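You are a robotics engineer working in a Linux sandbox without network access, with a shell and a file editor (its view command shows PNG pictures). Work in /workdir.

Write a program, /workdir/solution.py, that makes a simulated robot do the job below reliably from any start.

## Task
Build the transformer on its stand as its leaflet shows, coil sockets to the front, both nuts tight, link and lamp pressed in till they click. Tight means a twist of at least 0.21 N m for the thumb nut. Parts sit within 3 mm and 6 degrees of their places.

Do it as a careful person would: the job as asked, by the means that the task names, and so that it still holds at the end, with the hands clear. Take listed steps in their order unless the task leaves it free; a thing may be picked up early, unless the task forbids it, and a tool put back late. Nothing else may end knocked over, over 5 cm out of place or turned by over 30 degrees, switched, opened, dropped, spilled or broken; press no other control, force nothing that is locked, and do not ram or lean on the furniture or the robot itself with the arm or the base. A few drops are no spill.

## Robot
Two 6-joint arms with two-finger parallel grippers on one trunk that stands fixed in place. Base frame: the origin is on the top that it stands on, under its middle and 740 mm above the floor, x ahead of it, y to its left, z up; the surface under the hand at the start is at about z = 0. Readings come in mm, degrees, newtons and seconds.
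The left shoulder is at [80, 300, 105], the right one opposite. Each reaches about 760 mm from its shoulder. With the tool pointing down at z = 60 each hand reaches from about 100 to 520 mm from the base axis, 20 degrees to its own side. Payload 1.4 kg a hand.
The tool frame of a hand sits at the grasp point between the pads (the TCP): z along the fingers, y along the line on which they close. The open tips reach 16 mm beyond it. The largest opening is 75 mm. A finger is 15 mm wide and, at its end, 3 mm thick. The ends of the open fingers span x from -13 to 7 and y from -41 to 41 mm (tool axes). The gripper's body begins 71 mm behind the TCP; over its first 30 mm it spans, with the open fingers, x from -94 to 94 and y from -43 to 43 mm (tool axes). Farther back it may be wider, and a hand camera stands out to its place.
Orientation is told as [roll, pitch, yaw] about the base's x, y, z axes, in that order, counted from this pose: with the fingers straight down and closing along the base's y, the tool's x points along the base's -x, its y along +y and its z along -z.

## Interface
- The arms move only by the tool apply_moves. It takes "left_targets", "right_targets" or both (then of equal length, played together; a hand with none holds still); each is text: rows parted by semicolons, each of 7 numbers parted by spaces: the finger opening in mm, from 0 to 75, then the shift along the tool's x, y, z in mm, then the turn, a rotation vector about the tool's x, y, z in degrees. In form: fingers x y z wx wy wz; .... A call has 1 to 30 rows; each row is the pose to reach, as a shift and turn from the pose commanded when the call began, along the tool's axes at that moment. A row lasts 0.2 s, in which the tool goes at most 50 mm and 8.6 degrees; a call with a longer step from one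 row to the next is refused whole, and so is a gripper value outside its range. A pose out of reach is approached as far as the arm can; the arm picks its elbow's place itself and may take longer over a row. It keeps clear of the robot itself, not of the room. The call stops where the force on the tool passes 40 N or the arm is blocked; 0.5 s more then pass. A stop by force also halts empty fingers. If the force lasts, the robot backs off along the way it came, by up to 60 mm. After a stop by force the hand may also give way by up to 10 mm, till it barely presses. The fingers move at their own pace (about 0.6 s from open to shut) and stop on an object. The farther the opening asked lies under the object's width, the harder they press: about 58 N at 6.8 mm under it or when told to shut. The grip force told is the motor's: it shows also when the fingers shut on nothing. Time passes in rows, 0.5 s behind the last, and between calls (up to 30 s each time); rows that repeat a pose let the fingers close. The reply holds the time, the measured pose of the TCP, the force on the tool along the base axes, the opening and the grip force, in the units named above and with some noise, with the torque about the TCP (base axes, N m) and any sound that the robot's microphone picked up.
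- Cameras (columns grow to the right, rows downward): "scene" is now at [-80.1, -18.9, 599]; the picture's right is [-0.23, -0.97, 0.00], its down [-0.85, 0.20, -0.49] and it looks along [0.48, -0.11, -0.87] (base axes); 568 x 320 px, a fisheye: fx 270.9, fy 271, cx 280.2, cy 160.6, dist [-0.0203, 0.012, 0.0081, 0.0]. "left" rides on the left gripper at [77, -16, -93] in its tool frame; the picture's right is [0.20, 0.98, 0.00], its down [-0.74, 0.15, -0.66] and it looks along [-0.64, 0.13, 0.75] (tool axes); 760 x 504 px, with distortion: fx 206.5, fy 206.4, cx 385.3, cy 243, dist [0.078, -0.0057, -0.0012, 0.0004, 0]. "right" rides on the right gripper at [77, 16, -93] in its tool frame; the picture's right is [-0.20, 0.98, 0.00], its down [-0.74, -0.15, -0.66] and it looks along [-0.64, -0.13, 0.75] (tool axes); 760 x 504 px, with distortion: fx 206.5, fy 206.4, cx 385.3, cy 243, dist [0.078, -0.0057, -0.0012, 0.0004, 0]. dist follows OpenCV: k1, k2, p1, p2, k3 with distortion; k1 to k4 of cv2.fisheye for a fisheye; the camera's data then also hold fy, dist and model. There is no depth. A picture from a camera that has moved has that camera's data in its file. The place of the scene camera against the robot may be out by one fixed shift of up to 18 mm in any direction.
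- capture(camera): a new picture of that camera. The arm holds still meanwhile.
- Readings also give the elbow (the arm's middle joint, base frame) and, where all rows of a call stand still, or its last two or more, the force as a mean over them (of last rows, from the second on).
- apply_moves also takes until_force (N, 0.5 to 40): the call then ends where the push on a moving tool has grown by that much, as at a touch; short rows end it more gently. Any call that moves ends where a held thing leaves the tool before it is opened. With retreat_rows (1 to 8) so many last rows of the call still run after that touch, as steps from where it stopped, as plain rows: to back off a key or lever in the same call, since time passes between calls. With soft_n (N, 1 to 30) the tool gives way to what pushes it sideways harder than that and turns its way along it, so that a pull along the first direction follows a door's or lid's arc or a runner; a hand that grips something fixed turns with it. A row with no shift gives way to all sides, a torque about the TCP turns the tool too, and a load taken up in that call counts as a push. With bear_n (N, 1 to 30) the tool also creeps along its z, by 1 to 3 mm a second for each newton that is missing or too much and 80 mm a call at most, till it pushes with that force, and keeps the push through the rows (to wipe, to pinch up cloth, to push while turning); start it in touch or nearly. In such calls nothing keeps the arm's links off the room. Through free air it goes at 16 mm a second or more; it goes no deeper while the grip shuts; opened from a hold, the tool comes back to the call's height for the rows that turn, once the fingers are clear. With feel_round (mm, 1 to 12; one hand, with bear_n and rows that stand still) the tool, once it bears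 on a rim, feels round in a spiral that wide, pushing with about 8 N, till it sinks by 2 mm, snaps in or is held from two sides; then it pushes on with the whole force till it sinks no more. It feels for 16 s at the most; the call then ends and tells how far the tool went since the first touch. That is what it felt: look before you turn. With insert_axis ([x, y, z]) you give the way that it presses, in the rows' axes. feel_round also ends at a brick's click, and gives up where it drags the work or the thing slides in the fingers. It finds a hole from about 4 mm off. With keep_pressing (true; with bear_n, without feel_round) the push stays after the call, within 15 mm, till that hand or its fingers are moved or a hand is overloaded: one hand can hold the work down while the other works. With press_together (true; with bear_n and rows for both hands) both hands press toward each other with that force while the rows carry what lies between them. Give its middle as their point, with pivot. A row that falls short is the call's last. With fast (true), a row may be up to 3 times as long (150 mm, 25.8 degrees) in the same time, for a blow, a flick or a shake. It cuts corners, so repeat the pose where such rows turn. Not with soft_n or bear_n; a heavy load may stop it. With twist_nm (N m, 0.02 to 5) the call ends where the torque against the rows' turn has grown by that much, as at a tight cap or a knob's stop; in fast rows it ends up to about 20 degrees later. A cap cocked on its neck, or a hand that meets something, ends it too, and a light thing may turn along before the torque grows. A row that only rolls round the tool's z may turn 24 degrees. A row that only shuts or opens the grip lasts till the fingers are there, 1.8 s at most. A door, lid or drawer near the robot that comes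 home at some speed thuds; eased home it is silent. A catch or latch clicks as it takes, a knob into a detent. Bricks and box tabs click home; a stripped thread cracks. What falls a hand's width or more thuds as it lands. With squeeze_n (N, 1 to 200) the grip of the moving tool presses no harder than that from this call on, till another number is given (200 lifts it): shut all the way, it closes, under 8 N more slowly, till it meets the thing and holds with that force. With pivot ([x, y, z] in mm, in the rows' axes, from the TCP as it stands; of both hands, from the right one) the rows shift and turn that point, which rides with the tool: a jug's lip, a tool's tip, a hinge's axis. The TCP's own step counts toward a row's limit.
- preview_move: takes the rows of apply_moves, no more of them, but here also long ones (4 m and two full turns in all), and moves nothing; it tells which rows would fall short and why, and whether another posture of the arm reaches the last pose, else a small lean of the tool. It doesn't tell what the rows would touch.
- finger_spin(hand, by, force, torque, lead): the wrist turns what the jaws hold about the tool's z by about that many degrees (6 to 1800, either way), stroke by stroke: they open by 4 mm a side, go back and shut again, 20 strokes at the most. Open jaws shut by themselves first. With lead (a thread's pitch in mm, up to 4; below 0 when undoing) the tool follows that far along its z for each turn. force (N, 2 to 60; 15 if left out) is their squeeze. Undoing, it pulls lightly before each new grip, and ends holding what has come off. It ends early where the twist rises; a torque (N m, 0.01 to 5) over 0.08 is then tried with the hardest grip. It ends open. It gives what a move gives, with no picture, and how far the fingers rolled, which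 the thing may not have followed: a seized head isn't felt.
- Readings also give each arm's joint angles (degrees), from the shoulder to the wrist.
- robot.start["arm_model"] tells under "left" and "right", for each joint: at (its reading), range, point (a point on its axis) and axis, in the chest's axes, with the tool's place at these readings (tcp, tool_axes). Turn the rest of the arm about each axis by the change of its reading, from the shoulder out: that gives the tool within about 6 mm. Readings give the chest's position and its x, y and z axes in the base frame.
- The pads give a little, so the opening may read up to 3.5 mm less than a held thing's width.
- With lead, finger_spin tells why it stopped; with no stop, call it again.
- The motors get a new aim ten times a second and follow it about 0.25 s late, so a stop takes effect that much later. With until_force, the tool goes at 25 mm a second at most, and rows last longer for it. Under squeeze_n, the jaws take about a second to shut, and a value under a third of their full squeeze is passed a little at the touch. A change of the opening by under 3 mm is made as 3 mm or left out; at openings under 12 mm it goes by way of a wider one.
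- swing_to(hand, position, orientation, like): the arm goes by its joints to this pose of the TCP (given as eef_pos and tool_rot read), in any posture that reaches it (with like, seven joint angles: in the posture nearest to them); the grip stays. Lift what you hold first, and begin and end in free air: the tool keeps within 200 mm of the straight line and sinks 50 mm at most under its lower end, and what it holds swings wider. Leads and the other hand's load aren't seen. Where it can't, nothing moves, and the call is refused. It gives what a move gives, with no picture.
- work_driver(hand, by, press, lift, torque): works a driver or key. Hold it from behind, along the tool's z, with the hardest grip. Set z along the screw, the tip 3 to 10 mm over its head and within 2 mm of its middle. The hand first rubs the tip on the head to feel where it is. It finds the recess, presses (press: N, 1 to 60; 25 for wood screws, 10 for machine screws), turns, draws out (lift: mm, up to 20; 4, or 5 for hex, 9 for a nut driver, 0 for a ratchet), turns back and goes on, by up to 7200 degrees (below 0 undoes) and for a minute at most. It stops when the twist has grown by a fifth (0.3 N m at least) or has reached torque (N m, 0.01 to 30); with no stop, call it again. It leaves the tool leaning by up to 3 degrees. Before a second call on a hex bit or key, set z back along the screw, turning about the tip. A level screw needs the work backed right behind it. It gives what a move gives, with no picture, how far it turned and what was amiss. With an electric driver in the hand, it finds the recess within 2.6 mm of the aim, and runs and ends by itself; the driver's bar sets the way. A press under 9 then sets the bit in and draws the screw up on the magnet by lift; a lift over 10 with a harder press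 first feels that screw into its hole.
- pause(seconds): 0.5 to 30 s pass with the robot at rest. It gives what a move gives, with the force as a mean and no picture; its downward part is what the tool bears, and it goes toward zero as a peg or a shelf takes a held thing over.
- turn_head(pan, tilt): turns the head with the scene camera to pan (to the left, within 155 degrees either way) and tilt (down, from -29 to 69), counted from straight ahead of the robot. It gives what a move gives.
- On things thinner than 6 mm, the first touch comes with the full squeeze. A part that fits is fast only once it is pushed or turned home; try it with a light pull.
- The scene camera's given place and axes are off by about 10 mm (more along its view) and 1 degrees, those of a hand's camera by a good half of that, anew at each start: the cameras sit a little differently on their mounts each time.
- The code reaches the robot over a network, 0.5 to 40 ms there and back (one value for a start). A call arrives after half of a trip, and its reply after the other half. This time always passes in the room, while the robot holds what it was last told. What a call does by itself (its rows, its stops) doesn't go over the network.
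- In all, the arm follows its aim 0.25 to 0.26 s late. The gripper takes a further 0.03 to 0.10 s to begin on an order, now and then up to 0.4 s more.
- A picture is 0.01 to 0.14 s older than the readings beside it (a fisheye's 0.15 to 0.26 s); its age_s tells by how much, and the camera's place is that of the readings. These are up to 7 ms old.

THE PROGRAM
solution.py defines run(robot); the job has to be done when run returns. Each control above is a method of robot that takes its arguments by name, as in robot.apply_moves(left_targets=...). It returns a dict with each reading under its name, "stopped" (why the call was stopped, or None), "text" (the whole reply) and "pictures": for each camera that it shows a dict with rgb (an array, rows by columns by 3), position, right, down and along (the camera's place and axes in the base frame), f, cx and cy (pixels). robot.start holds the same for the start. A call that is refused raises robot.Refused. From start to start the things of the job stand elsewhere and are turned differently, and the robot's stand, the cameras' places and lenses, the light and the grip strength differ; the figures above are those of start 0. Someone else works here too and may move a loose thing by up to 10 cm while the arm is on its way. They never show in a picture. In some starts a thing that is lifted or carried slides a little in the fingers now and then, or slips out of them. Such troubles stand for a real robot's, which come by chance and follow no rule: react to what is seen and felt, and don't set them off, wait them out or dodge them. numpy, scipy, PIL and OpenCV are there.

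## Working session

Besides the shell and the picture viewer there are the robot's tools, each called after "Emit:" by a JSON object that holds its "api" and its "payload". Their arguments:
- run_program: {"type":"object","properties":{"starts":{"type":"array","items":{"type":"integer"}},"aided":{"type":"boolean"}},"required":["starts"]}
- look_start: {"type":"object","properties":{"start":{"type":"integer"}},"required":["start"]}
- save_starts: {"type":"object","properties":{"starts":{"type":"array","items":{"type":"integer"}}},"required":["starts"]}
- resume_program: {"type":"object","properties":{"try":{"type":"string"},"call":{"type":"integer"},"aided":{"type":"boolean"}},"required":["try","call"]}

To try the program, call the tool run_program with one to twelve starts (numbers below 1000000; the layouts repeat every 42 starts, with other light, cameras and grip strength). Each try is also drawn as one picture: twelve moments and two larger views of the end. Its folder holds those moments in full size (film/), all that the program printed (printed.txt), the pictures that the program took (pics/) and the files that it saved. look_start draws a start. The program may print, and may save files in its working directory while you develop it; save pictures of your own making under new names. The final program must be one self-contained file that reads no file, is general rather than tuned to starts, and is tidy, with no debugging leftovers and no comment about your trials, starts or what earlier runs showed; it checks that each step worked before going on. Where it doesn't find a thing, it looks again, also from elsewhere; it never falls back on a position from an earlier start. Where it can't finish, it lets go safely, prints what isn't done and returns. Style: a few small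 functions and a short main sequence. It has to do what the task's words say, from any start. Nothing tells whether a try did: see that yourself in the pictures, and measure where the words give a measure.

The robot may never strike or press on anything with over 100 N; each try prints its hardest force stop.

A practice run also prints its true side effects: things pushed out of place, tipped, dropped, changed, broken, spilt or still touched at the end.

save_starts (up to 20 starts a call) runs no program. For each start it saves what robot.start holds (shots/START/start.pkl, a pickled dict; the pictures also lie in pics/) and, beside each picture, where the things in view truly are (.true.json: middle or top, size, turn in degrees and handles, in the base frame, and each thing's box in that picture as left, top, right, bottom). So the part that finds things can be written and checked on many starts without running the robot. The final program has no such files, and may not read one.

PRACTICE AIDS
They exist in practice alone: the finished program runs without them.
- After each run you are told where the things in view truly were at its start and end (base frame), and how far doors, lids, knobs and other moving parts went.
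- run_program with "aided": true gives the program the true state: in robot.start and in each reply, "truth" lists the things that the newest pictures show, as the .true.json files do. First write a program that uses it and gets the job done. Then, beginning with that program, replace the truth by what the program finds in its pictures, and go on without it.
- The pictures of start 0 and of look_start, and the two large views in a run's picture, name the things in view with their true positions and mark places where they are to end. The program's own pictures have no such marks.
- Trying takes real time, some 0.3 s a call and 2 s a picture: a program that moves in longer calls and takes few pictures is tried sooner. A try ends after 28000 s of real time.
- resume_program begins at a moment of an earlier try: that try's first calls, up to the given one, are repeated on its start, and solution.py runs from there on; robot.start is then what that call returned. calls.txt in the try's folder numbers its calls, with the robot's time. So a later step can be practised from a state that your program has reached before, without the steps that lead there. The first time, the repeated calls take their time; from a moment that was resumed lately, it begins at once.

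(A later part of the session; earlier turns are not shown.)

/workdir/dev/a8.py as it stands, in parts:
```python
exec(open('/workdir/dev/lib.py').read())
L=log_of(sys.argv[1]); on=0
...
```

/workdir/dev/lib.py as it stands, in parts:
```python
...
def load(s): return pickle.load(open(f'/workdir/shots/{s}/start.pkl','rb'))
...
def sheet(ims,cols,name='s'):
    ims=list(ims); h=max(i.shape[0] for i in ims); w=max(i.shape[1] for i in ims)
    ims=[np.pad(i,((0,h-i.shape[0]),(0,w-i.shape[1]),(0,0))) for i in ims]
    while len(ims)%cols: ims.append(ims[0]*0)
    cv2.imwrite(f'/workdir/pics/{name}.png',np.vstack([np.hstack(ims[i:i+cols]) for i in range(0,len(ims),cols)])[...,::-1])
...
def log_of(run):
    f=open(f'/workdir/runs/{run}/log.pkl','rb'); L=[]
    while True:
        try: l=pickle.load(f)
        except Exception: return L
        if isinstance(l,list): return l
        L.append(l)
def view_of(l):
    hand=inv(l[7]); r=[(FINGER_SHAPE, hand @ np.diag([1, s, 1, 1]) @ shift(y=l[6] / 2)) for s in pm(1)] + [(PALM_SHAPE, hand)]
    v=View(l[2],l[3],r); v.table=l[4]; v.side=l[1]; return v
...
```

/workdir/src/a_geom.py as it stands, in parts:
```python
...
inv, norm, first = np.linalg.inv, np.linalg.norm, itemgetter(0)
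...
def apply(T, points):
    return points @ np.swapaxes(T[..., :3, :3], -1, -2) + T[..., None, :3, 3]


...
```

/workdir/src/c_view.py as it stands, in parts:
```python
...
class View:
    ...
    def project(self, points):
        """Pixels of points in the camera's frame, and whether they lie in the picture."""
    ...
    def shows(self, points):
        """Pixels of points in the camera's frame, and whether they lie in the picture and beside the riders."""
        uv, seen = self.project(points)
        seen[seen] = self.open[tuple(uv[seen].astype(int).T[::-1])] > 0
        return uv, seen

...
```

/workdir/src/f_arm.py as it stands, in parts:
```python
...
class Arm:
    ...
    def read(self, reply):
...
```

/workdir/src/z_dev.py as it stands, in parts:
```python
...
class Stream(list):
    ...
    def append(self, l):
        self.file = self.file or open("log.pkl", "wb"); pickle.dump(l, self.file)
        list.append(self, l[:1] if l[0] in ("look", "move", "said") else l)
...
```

Emit:
{"api": "run_program", "payload": {"starts": [52,43,45,49,50,57,60,63,75,77,82,95], "aided": true}}

```text
start 52: the program ran to its end; ended at 1101 s after 751 calls; force stops 0; side effects: none; picture: runs/035_start52/film.png
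truly, at the start (base frame, mm): iron core middle [390.0, -20.0, 35.0], turned 153.0 degrees; red coil middle [294.0, -424.0, 23.0], turned -83.0 degrees; blue coil middle [136.0, -166.0, 23.0], turned -3.0 degrees; iron yoke middle [151.0, -456.0, 10.0], turned 152.0 degrees; clamp bar middle [467.0, -411.0, 6.0], turned 68.0 degrees; thumb nut middle [418.0, -104.0, 8.0], turned -159.0 degrees; thumb nut middle [290.0, -506.0, 8.0], turned 121.0 degrees; yellow bridging link middle [380.0, -425.0, 24.0], turned -97.0 degrees; white lamp block middle [341.0, -106.0, 8.0], turned 56.0 degrees; five keycap middle [235.0, -641.0, 7.0], turned -114.0 degrees; three keycap middle [234.0, -694.0, 7.0], turned -67.0 degrees; minus keycap middle [288.0, -638.0, 7.0], turned -70.0 degrees; equals keycap middle [288.0, -696.0, 7.0], turned -62.0 degrees; seven keycap middle [337.0, -638.0, 7.0], turned -69.0 degrees; red patch lead middle [368.0, 145.0, 3.0]; six keycap middle [338.0, -696.0, 7.0], turned -94.0 degrees
truly, at the end (base frame, mm): iron core middle [335.0, -270.0, 51.0], turned 90.0 degrees; red coil middle [324.0, -235.0, 59.0], turned -90.0 degrees; blue coil middle [324.0, -305.0, 59.0], turned -90.0 degrees; iron yoke middle [336.0, -270.0, 96.0], turned 90.0 degrees; clamp bar middle [335.0, -270.0, 112.0], turned 90.0 degrees; thumb nut middle [335.0, -194.0, 125.0], turned -169.0 degrees; thumb nut middle [335.0, -346.0, 125.0], turned 76.0 degrees; yellow bridging link middle [300.0, -234.0, 63.0], turned -90.0 degrees; white lamp block middle [299.0, -305.0, 70.0], turned 89.0 degrees; five keycap middle [235.0, -641.0, 7.0], turned -114.0 degrees; minus keycap middle [288.0, -638.0, 7.0], turned -70.0 degrees; three keycap middle [234.0, -694.0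, 7.0], turned -67.0 degrees; seven keycap middle [337.0, -638.0, 7.0], turned -69.0 degrees; small beech holder middle [375.0, -456.0, 10.0], turned -96.0 degrees; equals keycap middle [288.0, -696.0, 7.0], turned -62.0 degrees; six keycap middle [338.0, -696.0, 7.0], turned -94.0 degrees

The transformer is built.
core[ 0.2 -0. -0.4] red[-0.2 0.5 0.4] blue[ 0.6 0.4 -0.2] yoke[ 0.9 -0.3 0.2] clamp[-0.1 -0.3 0.1] left[ 0. -0.1 -0. ] right[-0.  0.3 0. ] link[-2.8 0.9 -1.2] lamp[-1.2 -0.3 -2.1] [0, 0, 0, 0, 0, 0, 0, 0, 0] 162/0.19 66/0.14 6/0.49 72/0.45 4/0.52 6/0.46
cpu 137 rss 344

start 43: the program ran to its end; ended at 1085 s after 692 calls; force stops 0; side effects: none; picture: runs/035_start43/film.png
truly, at the start (base frame, mm): iron core middle [422.0, -47.0, 35.0], turned 163.0 degrees; red coil middle [202.0, -414.0, 23.0], turned 124.0 degrees; blue coil middle [257.0, -107.0, 23.0], turned -132.0 degrees; iron yoke middle [418.0, -553.0, 10.0], turned 5.0 degrees; clamp bar middle [469.0, -228.0, 6.0], turned -94.0 degrees; thumb nut middle [341.0, -116.0, 8.0], turned 93.0 degrees; thumb nut middle [202.0, -498.0, 8.0], turned 52.0 degrees; yellow bridging link middle [309.0, -431.0, 24.0], turned -86.0 degrees; white lamp block middle [213.0, -301.0, 8.0], turned 60.0 degrees; five keycap middle [235.0, -641.0, 7.0], turned -114.0 degrees; three keycap middle [234.0, -694.0, 7.0], turned -67.0 degrees; minus keycap middle [288.0, -638.0, 7.0], turned -70.0 degrees; equals keycap middle [288.0, -696.0, 7.0], turned -62.0 degrees; seven keycap middle [337.0, -638.0, 7.0], turned -69.0 degrees; red patch lead middle [368.0, 145.0, 3.0]; six keycap middle [338.0, -696.0, 7.0], turned -94.0 degrees
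truly, at the end (base frame, mm): iron core middle [335.0, -270.0, 51.0], turned 90.0 degrees; red coil middle [324.0, -235.0, 59.0], turned -90.0 degrees; blue coil middle [324.0, -305.0, 59.0], turned -90.0 degrees; iron yoke middle [336.0, -270.0, 96.0], turned 90.0 degrees; clamp bar middle [335.0, -270.0, 112.0], turned -90.0 degrees; thumb nut middle [335.0, -194.0, 125.0], turned 81.0 degrees; thumb nut middle [335.0, -346.0, 125.0], turned 93.0 degrees; yellow bridging link middle [300.0, -235.0, 63.0], turned -89.0 degrees; white lamp block middle [299.0, -305.0, 70.0], turned 89.0 degrees; five keycap middle [235.0, -641.0, 7.0], turned -114.0 degrees; small beech holder middle [311.0, -462.0, 10.0], turned -86.0 degrees; minus keycap middle [288.0, -638.0, 7.0], turned -70.0 degrees; three keycap middle [234.0, -694.0, 7.0], turned -67.0 degrees; seven keycap middle [337.0, -638.0, 7.0], turned -69.0 degrees; equals keycap middle [288.0, -696.0, 7.0], turned -62.0 degrees; six keycap middle [338.0, -696.0, 7.0], turned -94.0 degrees

The transformer is built.
core[-0.2 -0.1 -0. ] red[ 0.4 -0.4 0.6] blue[ 0.3 -0.3 0.6] yoke[ 0.7 -0.6 0.1] clamp[ 0.4 -0.4 0.1] left[ 0.1 -0.3 0.1] right[-0.1 -0. -0. ] link[-3.2 0.5 -1.3] lamp[-0.9 -0.9 -1.6] [0, 0, 0, 0, 0, 0, 0, 0, 0] 66/0.19 90/0.17 4/0.45 54/0.48 4/0.62 4/0.48
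cpu 146 rss 381

start 45: the program ran to its end; ended at 1310 s after 856 calls; force stops 0; side effects: none; picture: runs/035_start45/film.png
truly, at the start (base frame, mm): iron core middle [375.0, 36.0, 35.0], turned 0.0 degrees; red coil middle [224.0, -233.0, 23.0], turned -77.0 degrees; blue coil middle [187.0, 96.0, 23.0], turned 138.0 degrees; iron yoke middle [386.0, -363.0, 10.0], turned -175.0 degrees; clamp bar middle [469.0, -207.0, 6.0], turned 116.0 degrees; thumb nut middle [482.0, 62.0, 8.0], turned 64.0 degrees; thumb nut middle [224.0, -306.0, 8.0], turned 132.0 degrees; yellow bridging link middle [334.0, -197.0, 6.0], turned -15.0 degrees; white lamp block middle [179.0, -158.0, 8.0], turned 176.0 degrees; small beech holder middle [372.0, -259.0, 10.0], turned -89.0 degrees; green patch lead middle [368.0, 267.0, 3.0]; red patch lead middle [368.0, 345.0, 3.0]; green banana plug middle [261.0, 287.0, 6.0], turned -90.0 degrees; red banana plug middle [261.0, 325.0, 6.0], turned -90.0 degrees; green banana plug middle [261.0, 247.0, 6.0], turned -90.0 degrees; red banana plug middle [261.0, 365.0, 6.0], turned -90.0 degrees
truly, at the end (base frame, mm): iron core middle [335.0, -70.0, 51.0], turned -90.0 degrees; red coil middle [324.0, -35.0, 59.0], turned -90.0 degrees; blue coil middle [324.0, -105.0, 59.0], turned -90.0 degrees; iron yoke middle [336.0, -70.0, 96.0], turned -90.0 degrees; clamp bar middle [335.0, -70.0, 112.0], turned -90.0 degrees; thumb nut middle [335.0, -146.0, 125.0], turned -45.0 degrees; thumb nut middle [335.0, 6.0, 125.0], turned -117.0 degrees; yellow bridging link middle [299.0, -35.0, 63.0], turned 90.0 degrees; white lamp block middle [299.0, -106.0, 70.0], turned 90.0 degrees; three keycap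 middle [234.0, -494.0, 7.0], turned -67.0 degrees; equals keycap middle [288.0, -496.0, 7.0], turned -62.0 degrees; five keycap middle [235.0, -441.0, 7.0], turned -114.0 degrees; minus keycap middle [288.0, -438.0, 7.0], turned -70.0 degrees; six keycap middle [338.0, -496.0, 7.0], turned -94.0 degrees; kit calculator case middle [340.0, -630.0, 18.0], turned -90.0 degrees; seven keycap middle [337.0, -438.0, 7.0], turned -69.0 degrees

The transformer is built.
core[-0.1 -0.5 -0.1] red[-0.5 0.9 0.1] blue[-0. -0.6 0.6] yoke[0.4 0.6 0.2] clamp[-0.3 0.1 0.5] left[-0.1 -0.1 -0.2] right[-0.3 0. -0.4] link[-0.7 0.1 -1.4] lamp[-0.7 0.4 -1.6] [0, 0, 0, 0, 0, 0, 0, 0, 0] 234/0.17 78/0.15 8/0.5 74/0.47 6/0.6 4/0.45
cpu 197 rss 410

start 49: the program ran to its end; ended at 1166 s after 721 calls; force stops 0; side effects: none; picture: runs/035_start49/film.png
truly, at the start (base frame, mm): iron core middle [342.0, 5.0, 35.0], turned 9.0 degrees; red coil middle [232.0, -425.0, 23.0], turned -76.0 degrees; blue coil middle [236.0, -90.0, 23.0], turned -137.0 degrees; iron yoke middle [463.0, -460.0, 10.0], turned 120.0 degrees; clamp bar middle [476.0, -302.0, 6.0], turned 75.0 degrees; thumb nut middle [380.0, -131.0, 8.0], turned 124.0 degrees; thumb nut middle [176.0, -506.0, 8.0], turned 129.0 degrees; yellow bridging link middle [317.0, -416.0, 6.0], turned 143.0 degrees; red patch lead middle [368.0, 145.0, 3.0]; small beech holder middle [380.0, -455.0, 10.0], turned -90.0 degrees; red banana plug middle [261.0, 165.0, 6.0], turned -90.0 degrees; half adder chart middle [629.0, 310.0, 133.0], turned -90.0 degrees; transformer leaflet middle [628.0, -230.0, 133.0], turned -90.0 degrees; red banana plug middle [261.0, 125.0, 6.0], turned -90.0 degrees; green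 patch lead middle [368.0, 67.0, 3.0]; green banana plug middle [261.0, 87.0, 6.0], turned -90.0 degrees
truly, at the end (base frame, mm): iron core middle [335.0, -270.0, 51.0], turned -89.0 degrees; red coil middle [324.0, -235.0, 59.0], turned -90.0 degrees; blue coil middle [325.0, -305.0, 59.0], turned -89.0 degrees; iron yoke middle [336.0, -271.0, 96.0], turned -90.0 degrees; clamp bar middle [335.0, -270.0, 112.0], turned 90.0 degrees; thumb nut middle [335.0, -194.0, 125.0], turned 149.0 degrees; thumb nut middle [335.0, -346.0, 125.0], turned -171.0 degrees; yellow bridging link middle [300.0, -235.0, 63.0], turned 91.0 degrees; white lamp block middle [300.0, -305.0, 70.0], turned 89.0 degrees; five keycap middle [235.0, -641.0, 7.0], turned -114.0 degrees; minus keycap middle [288.0, -638.0, 7.0], turned -70.0 degrees; three keycap middle [234.0, -694.0, 7.0], turned -67.0 degrees; seven keycap middle [337.0, -638.0, 7.0], turned -69.0 degrees; small beech holder middle [380.0, -455.0, 10.0], turned -90.0 degrees; equals keycap middle [288.0, -696.0, 7.0], turned -62.0 degrees; six keycap middle [338.0, -696.0, 7.0], turned -94.0 degrees

The transformer is built.
core[ 0.4 -0. -0.4] red[-0.1 0.9 0.5] blue[ 0.3 -0.2 0.7] yoke[ 1.2 -0.8 0. ] clamp[-0.5 0.1 0.1] left[ 0.1 -0.1 -0. ] right[-0. -0.1 -0.1] link[-1.  0.3 -1.6] lamp[ 0.5 -0.7 -2. ] [0, 0, 0, 0, 0, 0, 0, 0, 0] 162/0.13 78/0.13 6/0.46 20/0.46 4/0.53 8/0.46
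cpu 162 rss 366

start 50: the program ran to its end; ended at 1330 s after 806 calls; force stops 0; side effects: none; picture: runs/035_start50/film.png
truly, at the start (base frame, mm): iron core middle [435.0, 109.0, 35.0], turned -68.0 degrees; red coil middle [253.0, -240.0, 23.0], turned -111.0 degrees; blue coil middle [160.0, 17.0, 23.0], turned -89.0 degrees; iron yoke middle [443.0, -294.0, 10.0], turned 77.0 degrees; clamp bar middle [472.0, -77.0, 6.0], turned -84.0 degrees; thumb nut middle [350.0, 144.0, 8.0], turned 86.0 degrees; thumb nut middle [314.0, -324.0, 8.0], turned 169.0 degrees; yellow bridging link middle [330.0, -238.0, 6.0], turned -155.0 degrees; white lamp block middle [86.0, -89.0, 8.0], turned -58.0 degrees; small beech holder middle [380.0, -255.0, 10.0], turned -90.0 degrees; green patch lead middle [368.0, 267.0, 3.0]; red patch lead middle [368.0, 345.0, 3.0]; green banana plug middle [261.0, 287.0, 6.0], turned -90.0 degrees; red banana plug middle [261.0, 325.0, 6.0], turned -90.0 degrees; green banana plug middle [261.0, 247.0, 6.0], turned -90.0 degrees; zero keycap middle [391.0, -441.0, 7.0], turned -120.0 degrees
truly, at the end (base frame, mm): iron core middle [335.0, -70.0, 51.0], turned -90.0 degrees; red coil middle [325.0, -35.0, 59.0], turned -90.0 degrees; blue coil middle [324.0, -105.0, 59.0], turned -90.0 degrees; iron yoke middle [335.0, -70.0, 96.0], turned 90.0 degrees; clamp bar middle [336.0, -70.0, 112.0], turned -90.0 degrees; thumb nut middle [335.0, 6.0, 125.0], turned 24.0 degrees; thumb nut middle [335.0, -146.0, 125.0], turned 115.0 degrees; yellow bridging link middle [300.0, -35.0, 63.0], turned 90.0 degrees; white lamp block middle [300.0, -105.0, 70.0], turned 88.0 degrees; three keycap middle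 [234.0, -494.0, 7.0], turned -67.0 degrees; five keycap middle [235.0, -441.0, 7.0], turned -114.0 degrees; equals keycap middle [288.0, -496.0, 7.0], turned -62.0 degrees; minus keycap middle [288.0, -438.0, 7.0], turned -70.0 degrees; six keycap middle [338.0, -496.0, 7.0], turned -94.0 degrees; kit calculator case middle [340.0, -630.0, 18.0], turned -90.0 degrees; red banana plug middle [261.0, 365.0, 6.0], turned -90.0 degrees

The transformer is built.
core[0.4 0.1 0.1] red[ 0.4 -0.4 0.3] blue[ 0.1 -0.3 0.3] yoke[ 0.1 -0.1 -0.1] clamp[ 0.6 -0.3 -0.1] left[ 0.2 -0.  0.2] right[ 0. -0.1 0.2] link[-0.2 0.4 -1.5] lamp[ 1.1 -0.9 -1.4] [0, 0, 0, 0, 0, 0, 0, 0, 0] 162/0.13 102/0.17 4/0.46 38/0.55 6/0.59 4/0.49
cpu 216 rss 403

start 57: the program ran to its end; ended at 1343 s after 825 calls; force stops 0; side effects: none; picture: runs/035_start57/film.png
truly, at the start (base frame, mm): iron core middle [468.0, 166.0, 35.0], turned 14.0 degrees; red coil middle [188.0, -233.0, 23.0], turned -56.0 degrees; blue coil middle [209.0, 92.0, 23.0], turned -97.0 degrees; iron yoke middle [440.0, 73.0, 10.0], turned 157.0 degrees; clamp bar middle [461.0, -91.0, 6.0], turned -90.0 degrees; thumb nut middle [280.0, 166.0, 8.0], turned 111.0 degrees; thumb nut middle [271.0, -246.0, 8.0], turned 42.0 degrees; yellow bridging link middle [433.0, -247.0, 24.0], turned -102.0 degrees; white lamp block middle [413.0, -76.0, 8.0], turned 4.0 degrees; small beech holder middle [426.0, -277.0, 10.0], turned -102.0 degrees; green patch lead middle [368.0, 267.0, 3.0]; red patch lead middle [368.0, 345.0, 3.0]; green banana plug middle [261.0, 287.0, 6.0], turned -90.0 degrees; red banana plug middle [261.0, 325.0, 6.0], turned -90.0 degrees; green banana plug middle [261.0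, 247.0, 6.0], turned -90.0 degrees; zero keycap middle [391.0, -441.0, 7.0], turned -120.0 degrees
truly, at the end (base frame, mm): iron core middle [335.0, -70.0, 51.0], turned 90.0 degrees; red coil middle [325.0, -35.0, 59.0], turned -90.0 degrees; blue coil middle [324.0, -105.0, 59.0], turned -90.0 degrees; iron yoke middle [336.0, -70.0, 96.0], turned 90.0 degrees; clamp bar middle [336.0, -71.0, 112.0], turned -90.0 degrees; thumb nut middle [335.0, -146.0, 125.0], turned 30.0 degrees; thumb nut middle [335.0, 6.0, 125.0], turned 111.0 degrees; yellow bridging link middle [300.0, -34.0, 63.0], turned -89.0 degrees; white lamp block middle [300.0, -105.0, 70.0], turned 89.0 degrees; three keycap middle [234.0, -494.0, 7.0], turned -67.0 degrees; five keycap middle [235.0, -441.0, 7.0], turned -114.0 degrees; equals keycap middle [288.0, -496.0, 7.0], turned -62.0 degrees; minus keycap middle [288.0, -438.0, 7.0], turned -70.0 degrees; six keycap middle [338.0, -496.0, 7.0], turned -94.0 degrees; kit calculator case middle [340.0, -630.0, 18.0], turned -90.0 degrees; seven keycap middle [337.0, -438.0, 7.0], turned -69.0 degrees

The transformer is built.
core[-0.2 0.5 -0. ] red[0.8 0.6 0.1] blue[ 0.3 -0.  0. ] yoke[ 0.1 0.4 -0.2] clamp[ 0.5 -0.3 -0. ] left[-0.2 -0.1 -0.1] right[0. 0.2 0.3] link[-2.8 1.3 -1.2] lamp[-0.6 -0.4 -1.9] [0, 0, 0, 0, 0, 0, 0, 0, 0] 162/0.14 96/0.14 6/0.58 48/0.53 6/0.58 8/0.52
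cpu 194 rss 386

start 60: the program ran to its end; ended at 1198 s after 769 calls; force stops 0; side effects: none; picture: runs/035_start60/film.png
truly, at the start (base frame, mm): iron core middle [423.0, 78.0, 35.0], turned -20.0 degrees; red coil middle [188.0, -270.0, 23.0], turned -83.0 degrees; blue coil middle [282.0, 39.0, 23.0], turned -59.0 degrees; iron yoke middle [184.0, -172.0, 10.0], turned 56.0 degrees; clamp bar middle [483.0, -264.0, 6.0], turned -80.0 degrees; thumb nut middle [375.0, 13.0, 8.0], turned -67.0 degrees; yellow bridging link middle [299.0, -376.0, 6.0], turned -19.0 degrees; white lamp block middle [390.0, -281.0, 8.0], turned 92.0 degrees; red patch lead middle [368.0, 245.0, 3.0]; small beech holder middle [380.0, -355.0, 10.0], turned -90.0 degrees; green patch lead middle [368.0, 167.0, 3.0]; red banana plug middle [261.0, 265.0, 6.0], turned -90.0 degrees; red banana plug middle [261.0, 225.0, 6.0], turned -90.0 degrees; green banana plug middle [261.0, 187.0, 6.0], turned -90.0 degrees; green banana plug middle [261.0, 147.0, 6.0], turned -90.0 degrees; half adder chart middle [629.0, 410.0, 133.0], turned -90.0 degrees
truly, at the end (base frame, mm): iron core middle [335.0, -170.0, 51.0], turned -90.0 degrees; red coil middle [325.0, -135.0, 59.0], turned -90.0 degrees; blue coil middle [325.0, -205.0, 59.0], turned -90.0 degrees; iron yoke middle [335.0, -169.0, 96.0], turned -90.0 degrees; clamp bar middle [335.0, -170.0, 112.0], turned 90.0 degrees; thumb nut middle [335.0, -94.0, 125.0], turned -87.0 degrees; thumb nut middle [335.0, -246.0, 125.0], turned -51.0 degrees; yellow bridging link middle [300.0, -135.0, 63.0], turned 91.0 degrees; white lamp block middle [300.0, -206.0, 70.0], turned 90.0 degrees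; five keycap middle [235.0, -541.0, 7.0], turned -114.0 degrees; three keycap middle [234.0, -594.0, 7.0], turned -67.0 degrees; minus keycap middle [288.0, -538.0, 7.0], turned -70.0 degrees; equals keycap middle [288.0, -596.0, 7.0], turned -62.0 degrees; seven keycap middle [337.0, -538.0, 7.0], turned -69.0 degrees; six keycap middle [338.0, -596.0, 7.0], turned -94.0 degrees; zero keycap middle [391.0, -541.0, 7.0], turned -120.0 degrees

The transformer is built.
core[ 0.4 -0. -0.1] red[-0.2 -0.3 0.3] blue[ 0.3 -0.2 0.2] yoke[ 0.2 0.3 -0. ] clamp[ 0.1 -0.7 -0.2] left[-0.2 -0.7 0.1] right[-0.3 -0.1 -0.1] link[ 1.  0.5 -1.2] lamp[-2.1 -0.2 -2.2] [0, 0, 0, 0, 0, 0, 0, 0, 0] 150/0.16 102/0.13 6/0.54 42/0.47 4/0.46 4/0.51
cpu 185 rss 407

start 63: the program ran to its end; ended at 1397 s after 858 calls; force stops 0; side effects: none; picture: runs/035_start63/film.png
truly, at the start (base frame, mm): iron core middle [105.0, 7.0, 35.0], turned -60.0 degrees; red coil middle [262.0, -239.0, 23.0], turned -91.0 degrees; blue coil middle [195.0, 39.0, 23.0], turned 10.0 degrees; iron yoke middle [471.0, -342.0, 10.0], turned 179.0 degrees; clamp bar middle [472.0, -150.0, 6.0], turned 92.0 degrees; thumb nut middle [308.0, 132.0, 8.0], turned 17.0 degrees; thumb nut middle [284.0, -299.0, 8.0], turned 84.0 degrees; yellow bridging link middle [332.0, -219.0, 6.0], turned -178.0 degrees; white lamp block middle [182.0, -196.0, 8.0], turned 84.0 degrees; green patch lead middle [368.0, 267.0, 3.0]; small beech holder middle [380.0, -255.0, 10.0], turned -90.0 degrees; red patch lead middle [368.0, 345.0, 3.0]; green banana plug middle [261.0, 287.0, 6.0], turned -90.0 degrees; red banana plug middle [261.0, 325.0, 6.0], turned -90.0 degrees; green banana plug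 middle [261.0, 247.0, 6.0], turned -90.0 degrees; red banana plug middle [261.0, 365.0, 6.0], turned -90.0 degrees
truly, at the end (base frame, mm): iron core middle [335.0, -70.0, 51.0], turned 90.0 degrees; red coil middle [324.0, -35.0, 59.0], turned -90.0 degrees; blue coil middle [324.0, -105.0, 59.0], turned -90.0 degrees; iron yoke middle [335.0, -70.0, 96.0], turned -90.0 degrees; clamp bar middle [335.0, -71.0, 112.0], turned 90.0 degrees; thumb nut middle [335.0, -146.0, 125.0], turned -53.0 degrees; thumb nut middle [335.0, 6.0, 125.0], turned 45.0 degrees; yellow bridging link middle [299.0, -35.0, 63.0], turned 91.0 degrees; white lamp block middle [299.0, -106.0, 70.0], turned 90.0 degrees; three keycap middle [234.0, -494.0, 7.0], turned -67.0 degrees; five keycap middle [235.0, -441.0, 7.0], turned -114.0 degrees; equals keycap middle [288.0, -496.0, 7.0], turned -62.0 degrees; minus keycap middle [288.0, -438.0, 7.0], turned -70.0 degrees; six keycap middle [338.0, -496.0, 7.0], turned -94.0 degrees; kit calculator case middle [340.0, -630.0, 18.0], turned -90.0 degrees; seven keycap middle [337.0, -438.0, 7.0], turned -69.0 degrees

The transformer is built.
core[-0.4 -0.5 -0.1] red[-0.2 0.9 0. ] blue[0.2 0.2 0.1] yoke[-0.3 -0.3 0.1] clamp[ 0.5 -0.9 0.2] left[-0.  0.2 -0.3] right[ 0.4 0.4 -0.1] link[-1. -0.1 -0.8] lamp[-0.2 -0.7 -1.8] [0, 0, 0, 0, 1, 0, 0, 0, 0] 156/0.29 96/0.18 6/0.65 48/0.46 4/0.56 8/0.5
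cpu 233 rss 414

start 75: the program ran to its end; ended at 1394 s after 846 calls; force stops 0; side effects: none; picture: runs/035_start75/film.png
truly, at the start (base frame, mm): iron core middle [367.0, 165.0, 35.0], turned -139.0 degrees; red coil middle [178.0, -182.0, 23.0], turned -98.0 degrees; blue coil middle [274.0, 117.0, 23.0], turned -82.0 degrees; iron yoke middle [465.0, -267.0, 10.0], turned 117.0 degrees; clamp bar middle [169.0, 5.0, 6.0], turned 96.0 degrees; thumb nut middle [476.0, 22.0, 8.0], turned -84.0 degrees; thumb nut middle [360.0, -263.0, 8.0], turned 32.0 degrees; yellow bridging link middle [223.0, -252.0, 6.0], turned -175.0 degrees; white lamp block middle [252.0, -58.0, 8.0], turned 148.0 degrees; green patch lead middle [368.0, 267.0, 3.0]; red patch lead middle [368.0, 345.0, 3.0]; green banana plug middle [261.0, 287.0, 6.0], turned -90.0 degrees; red banana plug middle [261.0, 325.0, 6.0], turned -90.0 degrees; green banana plug middle [261.0, 247.0, 6.0], turned -90.0 degrees; small beech holder middle [260.0, -247.0, 10.0], turned -85.0 degrees; red banana plug middle [261.0, 365.0, 6.0], turned -90.0 degrees
truly, at the end (base frame, mm): iron core middle [335.0, -70.0, 51.0], turned -90.0 degrees; red coil middle [324.0, -35.0, 59.0], turned -90.0 degrees; blue coil middle [324.0, -105.0, 59.0], turned -90.0 degrees; iron yoke middle [336.0, -70.0, 96.0], turned -90.0 degrees; clamp bar middle [335.0, -70.0, 112.0], turned 90.0 degrees; thumb nut middle [335.0, 6.0, 125.0], turned -125.0 degrees; thumb nut middle [335.0, -146.0, 125.0], turned 18.0 degrees; yellow bridging link middle [300.0, -34.0, 63.0], turned 91.0 degrees; white lamp block middle [299.0, -105.0, 70.0], turned 92.0 degrees; five keycap middle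 [235.0, -441.0, 7.0], turned -114.0 degrees; equals keycap middle [288.0, -496.0, 7.0], turned -62.0 degrees; minus keycap middle [288.0, -438.0, 7.0], turned -70.0 degrees; six keycap middle [338.0, -496.0, 7.0], turned -94.0 degrees; kit calculator case middle [340.0, -630.0, 18.0], turned -90.0 degrees; red banana plug middle [261.0, 365.0, 6.0], turned -90.0 degrees; seven keycap middle [337.0, -438.0, 7.0], turned -69.0 degrees

Mishap: the lamp is not seen to sit in its place.
The transformer is built.
core[-0.1 0.4 0. ] red[-0.4 0.7 0.2] blue[ 0.3 -0.  0.1] yoke[ 0.6 -0.1 0.2] clamp[-0.2 -0.  0.2] left[0. 0.1 0.1] right[-0.2 -0.2 0.1] link[ 0.6 0.5 -1.6] lamp[-2.4 -0.1 -0.2] [0, 0, 0, 0, 0, 0, 0, 0, 0] 72/0.17 42/0.19 10/0.46 24/0.46 6/0.53 6/0.5
cpu 220 rss 385

start 77: the program ran to its end; ended at 1263 s after 800 calls; force stops 0; side effects: none; picture: runs/035_start77/film.png
truly, at the start (base frame, mm): iron core middle [163.0, 12.0, 35.0], turned -31.0 degrees; red coil middle [219.0, -241.0, 23.0], turned -98.0 degrees; blue coil middle [221.0, 127.0, 23.0], turned -89.0 degrees; iron yoke middle [457.0, -343.0, 10.0], turned 121.0 degrees; clamp bar middle [462.0, -52.0, 6.0], turned -95.0 degrees; thumb nut middle [412.0, 126.0, 8.0], turned 9.0 degrees; thumb nut middle [301.0, -288.0, 8.0], turned -90.0 degrees; yellow bridging link middle [382.0, -234.0, 24.0], turned -104.0 degrees; white lamp block middle [342.0, -181.0, 8.0], turned -90.0 degrees; small beech holder middle [375.0, -264.0, 10.0], turned -104.0 degrees; green patch lead middle [368.0, 267.0, 3.0]; red patch lead middle [368.0, 345.0, 3.0]; green banana plug middle [261.0, 287.0, 6.0], turned -90.0 degrees; red banana plug middle [261.0, 325.0, 6.0], turned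 -90.0 degrees; green banana plug middle [261.0, 247.0, 6.0], turned -90.0 degrees; red banana plug middle [261.0, 365.0, 6.0], turned -90.0 degrees
truly, at the end (base frame, mm): iron core middle [335.0, -70.0, 51.0], turned -90.0 degrees; red coil middle [325.0, -35.0, 59.0], turned -90.0 degrees; blue coil middle [324.0, -105.0, 59.0], turned -90.0 degrees; iron yoke middle [336.0, -71.0, 96.0], turned -90.0 degrees; clamp bar middle [335.0, -70.0, 112.0], turned -90.0 degrees; thumb nut middle [335.0, -146.0, 125.0], turned -29.0 degrees; thumb nut middle [335.0, 6.0, 125.0], turned -41.0 degrees; yellow bridging link middle [300.0, -35.0, 63.0], turned -90.0 degrees; white lamp block middle [300.0, -106.0, 70.0], turned 90.0 degrees; three keycap middle [234.0, -494.0, 7.0], turned -67.0 degrees; five keycap middle [235.0, -441.0, 7.0], turned -114.0 degrees; equals keycap middle [288.0, -496.0, 7.0], turned -62.0 degrees; minus keycap middle [288.0, -438.0, 7.0], turned -70.0 degrees; six keycap middle [338.0, -496.0, 7.0], turned -94.0 degrees; seven keycap middle [337.0, -438.0, 7.0], turned -69.0 degrees; kit calculator case middle [340.0, -630.0, 18.0], turned -90.0 degrees

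Mishap: something is in the right hand's way.
The transformer is built.
core[ 0.4 -0.4 -0.1] red[-0.5 -0.6 0.1] blue[-0.9 -0.4 0.5] yoke[ 1.1 -0.4 -0.2] clamp[-0.6 -1.1 0.3] left[-0. -0.6 -0.4] right[-0.4 -0.1 -0.2] link[-1.9 1. -0.9] lamp[ 1.4 -0.8 -2.1] [0, 0, 0, 0, 0, 0, 0, 0, 0] 162/0.16 60/0.13 12/0.49 80/0.49 4/0.65 8/0.47
cpu 198 rss 433

start 82: the program ran to its end; ended at 1371 s after 845 calls; force stops 0; side effects: none; picture: runs/035_start82/film.png
truly, at the start (base frame, mm): iron core middle [146.0, -188.0, 35.0], turned -64.0 degrees; red coil middle [173.0, -331.0, 23.0], turned -103.0 degrees; blue coil middle [262.0, 43.0, 23.0], turned -95.0 degrees; iron yoke middle [455.0, -346.0, 10.0], turned 56.0 degrees; clamp bar middle [223.0, -136.0, 6.0], turned -81.0 degrees; thumb nut middle [452.0, 48.0, 8.0], turned -169.0 degrees; thumb nut middle [295.0, -362.0, 8.0], turned -133.0 degrees; yellow bridging link middle [358.0, -328.0, 24.0], turned -80.0 degrees; white lamp block middle [449.0, -43.0, 8.0], turned -166.0 degrees; red patch lead middle [368.0, 245.0, 3.0]; small beech holder middle [363.0, -358.0, 10.0], turned -80.0 degrees; green patch lead middle [368.0, 167.0, 3.0]; red banana plug middle [261.0, 265.0, 6.0], turned -90.0 degrees; red banana plug middle [261.0, 225.0, 6.0], turned -90.0 degrees; green banana plug middle [261.0, 187.0, 6.0], turned -90.0 degrees; green banana plug middle [261.0, 147.0, 6.0], turned -90.0 degrees
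truly, at the end (base frame, mm): iron core middle [335.0, -170.0, 51.0], turned -90.0 degrees; red coil middle [324.0, -135.0, 59.0], turned -90.0 degrees; blue coil middle [324.0, -205.0, 59.0], turned -90.0 degrees; iron yoke middle [335.0, -170.0, 96.0], turned 90.0 degrees; clamp bar middle [335.0, -169.0, 112.0], turned 90.0 degrees; thumb nut middle [335.0, -94.0, 125.0], turned 143.0 degrees; thumb nut middle [335.0, -246.0, 125.0], turned -176.0 degrees; yellow bridging link middle [299.0, -135.0, 63.0], turned -89.0 degrees; white lamp block middle [299.0, -205.0, 70.0], turned 89.0 degrees; five keycap middle [235.0, -541.0, 7.0], turned -114.0 degrees; three keycap middle [234.0, -594.0, 7.0], turned -67.0 degrees; minus keycap middle [288.0, -538.0, 7.0], turned -70.0 degrees; equals keycap middle [288.0, -596.0, 7.0], turned -62.0 degrees; seven keycap middle [337.0, -538.0, 7.0], turned -69.0 degrees; six keycap middle [338.0, -596.0, 7.0], turned -94.0 degrees; zero keycap middle [391.0, -541.0, 7.0], turned -120.0 degrees

Mishap: the left arm was stopped: stopped in row 5 (left hand): the held thing left the tool; the commanded pose is now the measured one.
Mishap: the right arm was stopped: stopped in row 7 (right hand): the held thing left the tool; the commanded pose is now the measured one.
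The transformer is built.
core[-0.1 -0.3 -0.2] red[ 0.3 -0.5 0.2] blue[-0.4 -0.2 0.4] yoke[0.2 0. 0.1] clamp[ 0.2 0.1 -0.2] left[-0. -0.7 -0. ] right[-0.1 -0.1 -0.3] link[-2.6 1.6 -0.6] lamp[-2.1 0.4 -1.6] [0, 0, 0, 0, 0, 0, 0, 0, 0] 168/0.13 132/0.22 4/0.61 42/0.46 6/0.53 4/0.49
cpu 220 rss 508

start 95: the program ran to its end; ended at 1215 s after 737 calls; force stops 0; side effects: none; picture: runs/035_start95/film.png
truly, at the start (base frame, mm): iron core middle [350.0, 127.0, 35.0], turned 65.0 degrees; red coil middle [165.0, -262.0, 23.0], turned -44.0 degrees; blue coil middle [140.0, 5.0, 23.0], turned -102.0 degrees; iron yoke middle [412.0, -294.0, 10.0], turned -136.0 degrees; clamp bar middle [63.0, -110.0, 6.0], turned -12.0 degrees; thumb nut middle [430.0, -83.0, 8.0], turned -17.0 degrees; thumb nut middle [220.0, -346.0, 8.0], turned 10.0 degrees; yellow bridging link middle [308.0, -302.0, 24.0], turned -85.0 degrees; white lamp block middle [371.0, -9.0, 8.0], turned -166.0 degrees; red patch lead middle [318.0, 295.0, 3.0]; small beech holder middle [311.0, -333.0, 10.0], turned -85.0 degrees; green patch lead middle [318.0, 217.0, 3.0]; red banana plug middle [211.0, 315.0, 6.0], turned -90.0 degrees; red banana plug middle [211.0, 275.0, 6.0], turned -90.0 degrees; green banana plug middle [211.0, 237.0, 6.0], turned -90.0 degrees; zero keycap middle [341.0, -491.0, 7.0], turned -120.0 degrees
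truly, at the end (base frame, mm): iron core middle [285.0, -120.0, 51.0], turned 89.0 degrees; red coil middle [275.0, -85.0, 59.0], turned -91.0 degrees; blue coil middle [274.0, -155.0, 59.0], turned -91.0 degrees; iron yoke middle [285.0, -120.0, 96.0], turned -90.0 degrees; clamp bar middle [285.0, -120.0, 112.0], turned 90.0 degrees; thumb nut middle [285.0, -44.0, 125.0], turned -49.0 degrees; thumb nut middle [285.0, -196.0, 125.0], turned 51.0 degrees; yellow bridging link middle [250.0, -84.0, 63.0], turned -90.0 degrees; white lamp block middle [249.0, -154.0, 70.0], turned 88.0 degrees; three keycap middle [184.0, -544.0, 7.0], turned -67.0 degrees; five keycap middle [185.0, -491.0, 7.0], turned -114.0 degrees; equals keycap middle [238.0, -546.0, 7.0], turned -62.0 degrees; minus keycap middle [238.0, -488.0, 7.0], turned -70.0 degrees; six keycap middle [288.0, -546.0, 7.0], turned -94.0 degrees; seven keycap middle [287.0, -488.0, 7.0], turned -69.0 degrees; two keycap middle [340.0, -547.0, 7.0], turned -66.0 degrees

The transformer is built.
core[ 0.1 0.3 -0. ] red[ 0.6 0.6 -0. ] blue[ 0.1 -0.2 0.4] yoke[ 0.1 0.6 -0.1] clamp[-0.4 0.5 0.6] left[-0.3 -0.1 -0.3] right[-0.  0.3 0.1] link[-3.3 1.5 -0.8] lamp[ 0.1 0.8 -0.1] [0, 0, 0, 0, 0, 0, 0, 0, 0] 168/0.26 108/0.17 4/0.56 42/0.54 6/0.56 4/0.46
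cpu 176 rss 386
```

```bash
cd /workdir; ls shots | wc -l; ls shots/0 shots/0/pics; cat dev/lib.py | head -60; python - <<'E'
import json
d=json.load(open('shots/7/pics/000_scene.true.json'))
for t in (d if isinstance(d,list) else d.get('things',d)):
    if 'leaflet' in str(t): print(t)
E
```

```text
42
shots/0:
pics
start.pkl

shots/0/pics:
000_left.json
000_left.png
000_left.true.json
000_right.json
000_right.png
000_right.true.json
000_scene.json
000_scene.png
000_scene.true.json
import glob,pickle,json,sys,time
for _f in sorted(glob.glob('/workdir/src/[a-y]_*.py')): exec(compile(open(_f).read(),_f,'exec'))
np.set_printoptions(precision=2,suppress=True,linewidth=170)
def load(s): return pickle.load(open(f'/workdir/shots/{s}/start.pkl','rb'))
def truth_pose(x):
    n=x['name']; c=x['centre']; y=x.get('yaw',0)
    kind=[k for k in('core','coil','yoke','bar','nut','link','lamp','holder') if k in n.split()]
    if not kind: return None
    kind=kind[0]; T=pose(c)@turn(2,y-90)
    if kind=='coil': return n.split()[0],pose((c[0],c[1],c[2]-23))@turn(2,y+90)@shift(10.5,0,0)
    if x['tilt']>45: T=T@turn(1,90)
    T=T@shift(0,0,-x['size'][2]/2)
    if kind=='nut': T[2,3]-=.5
    return kind,T
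def truth(s):
    out={}
    for f in sorted(glob.glob(f'/workdir/shots/{s}/pics/*.true.json')):
        for x in json.load(open(f))['things']:
            p=truth_pose(x)
            if p: out[(p[0],tuple(x['centre']))]=p
    return list(out.values())
SH=dict(core=CORE,yoke=YOKE,bar=BAR,nut=NUT,link=LINK,lamp=LAMP,holder=HOLDER,red=coil_shape('red'),blue=coil_shape('blue'),stand=STAND)
def draw(view,items,scale=1,gam=.7,flip=False):
    im=cv2.resize((255*(view.picture['rgb']/255.)**gam).astype(np.uint8),None,fx=scale,fy=scale,interpolation=cv2.INTER_CUBIC)
    for m,T in items:
        for u in view.edges(m,T,[b for b in items if b[1] is not T])[1]:
            x,y=((u+.5)*scale-.5).round().astype(int); im[y,x]=(0,255,0)
    return im[::-1,::-1].copy() if flip else im
def sheet(ims,cols,name='s'):
    ims=list(ims); h=max(i.shape[0] for i in ims); w=max(i.shape[1] for i in ims)
    ims=[np.pad(i,((0,h-i.shape[0]),(0,w-i.shape[1]),(0,0))) for i in ims]
    while len(ims)%cols: ims.append(ims[0]*0)
    cv2.imwrite(f'/workdir/pics/{name}.png',np.vstack([np.hstack(ims[i:i+cols]) for i in range(0,len(ims),cols)])[...,::-1])
STANDS=pickle.load(open('/workdir/dev/stands.pkl','rb'))
def true_stand(s):
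    p=STANDS[s%42][:2,3]; return shift(round((p[0]-335.5)/50)*50+335.5,round((p[1]+70)/50)*50-70,0)
def log_of(run):
    f=open(f'/workdir/runs/{run}/log.pkl','rb'); L=[]
    while True:
        try: l=pickle.load(f)
        except Exception: return L
        if isinstance(l,list): return l
        L.append(l)
def view_of(l):
    hand=inv(l[7]); r=[(FINGER_SHAPE, hand @ np.diag([1, s, 1, 1]) @ shift(y=l[6] / 2)) for s in pm(1)] + [(PALM_SHAPE, hand)]
    v=View(l[2],l[3],r); v.table=l[4]; v.side=l[1]; return v
def survey_of(run):
    L=log_of(run); end=[l for l in L if l[0]=='end'][0]; V=[view_of(l) for l in L if l[0]=='look' and l[8]]
    for v,p in zip(V,end[3]): v.pose=p
    s=int(run.split('start')[1]); W=end[1]@inv(true_stand(s))
    return V,end[1],[(k,W@T) for k,T in truth(s%42)],end
def cell_of(run,label):
    g=globals(); src=open('/workdir/src/z_dev.py').read(); 
    if 'restore' not in g:
        exec(src[src.index('def restore'):src.index('def truth_pose')],g)
    class R: pass
    return restore(R,f'/workdir/runs/{run}/ck_{label}.pkl')
def note(*a): pass
{'name': 'transformer leaflet', 'centre': [628.0, -230.0, 133.0], 'size': [420.0, 193.0, 265.0], 'yaw': -90.0, 'tilt': 0, 'foot_top_z': [0.0, 265.0], 'box': [79, -10, 248, 135]}
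```

```bash
cd /workdir; grep -h "^said" runs/035_start*/notes.txt | sed 's/[0-9.-]\+/N/g' | sort | uniq -c | sort -rn | head -20
```

```text
     24 said ['heard: snap']
      1 said ['stopped in row N (right hand): the held thing left the tool; the commanded pose is now the measured one']
      1 said ['stopped in row N (left hand): the held thing left the tool; the commanded pose is now the measured one']
```

```bash
cd /workdir; export OMP_NUM_THREADS=1 OPENBLAS_NUM_THREADS=1; cat > dev/l1.py <<'E'
exec(open('/workdir/dev/lib.py').read())
import os
seen={}
for d in sorted(glob.glob('/workdir/runs/0[23]*_start*')):
    s=int(d.split('start')[1]); 
    if int(os.path.basename(d)[:3]) in (25,27,29,31,35): seen[s%42]=os.path.basename(d)
print(len(seen),sorted(set(range(42))-set(seen)))
ims=[]
for lay,run in sorted(seen.items()):
    L=[l for l in log_of(run) if l[0]=='look']
    stand=[T for n,T in L[-1][-1] if n=='stand'][0]
    c=stand[:3,3]+[293,40,133]
    u,v=np.meshgrid(np.linspace(215,-215,430),np.linspace(145,-145,290))
    P=c+u[...,None]*[0,1,0]+v[...,None]*[np.sin(np.radians(20)),0,np.cos(np.radians(20))]
    best=None
    for l in L:
        V=view_of(l); loc=apply(inv(V.pose),P[::20,::20].reshape(-1,3)); uv,ok=V.shows(loc)
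        sc=ok.mean()**4*cv2.contourArea(cv2.convexHull(np.float32(uv[ok]))) if ok.sum()>5 else 0
        if best is None or sc>best[0]: best=(sc,V)
    V=best[1]; uv,ok=V.project(apply(inv(V.pose),P.reshape(-1,3)))
    im=cv2.remap(V.picture['rgb'],np.float32(uv.reshape(290,430,2)),None,cv2.INTER_CUBIC)
    im=np.uint8(np.clip(im*(235/np.percentile(im,90)),0,255)); cv2.putText(im,str(lay),(5,25),0,.8,(255,0,0),2); ims.append(im)
sheet(ims[:16],4,'l1'); sheet(ims[16:32],4,'l2'); sheet(ims[32:],4,'l3')
E
python dev/l1.py
```

```text
42 []
```

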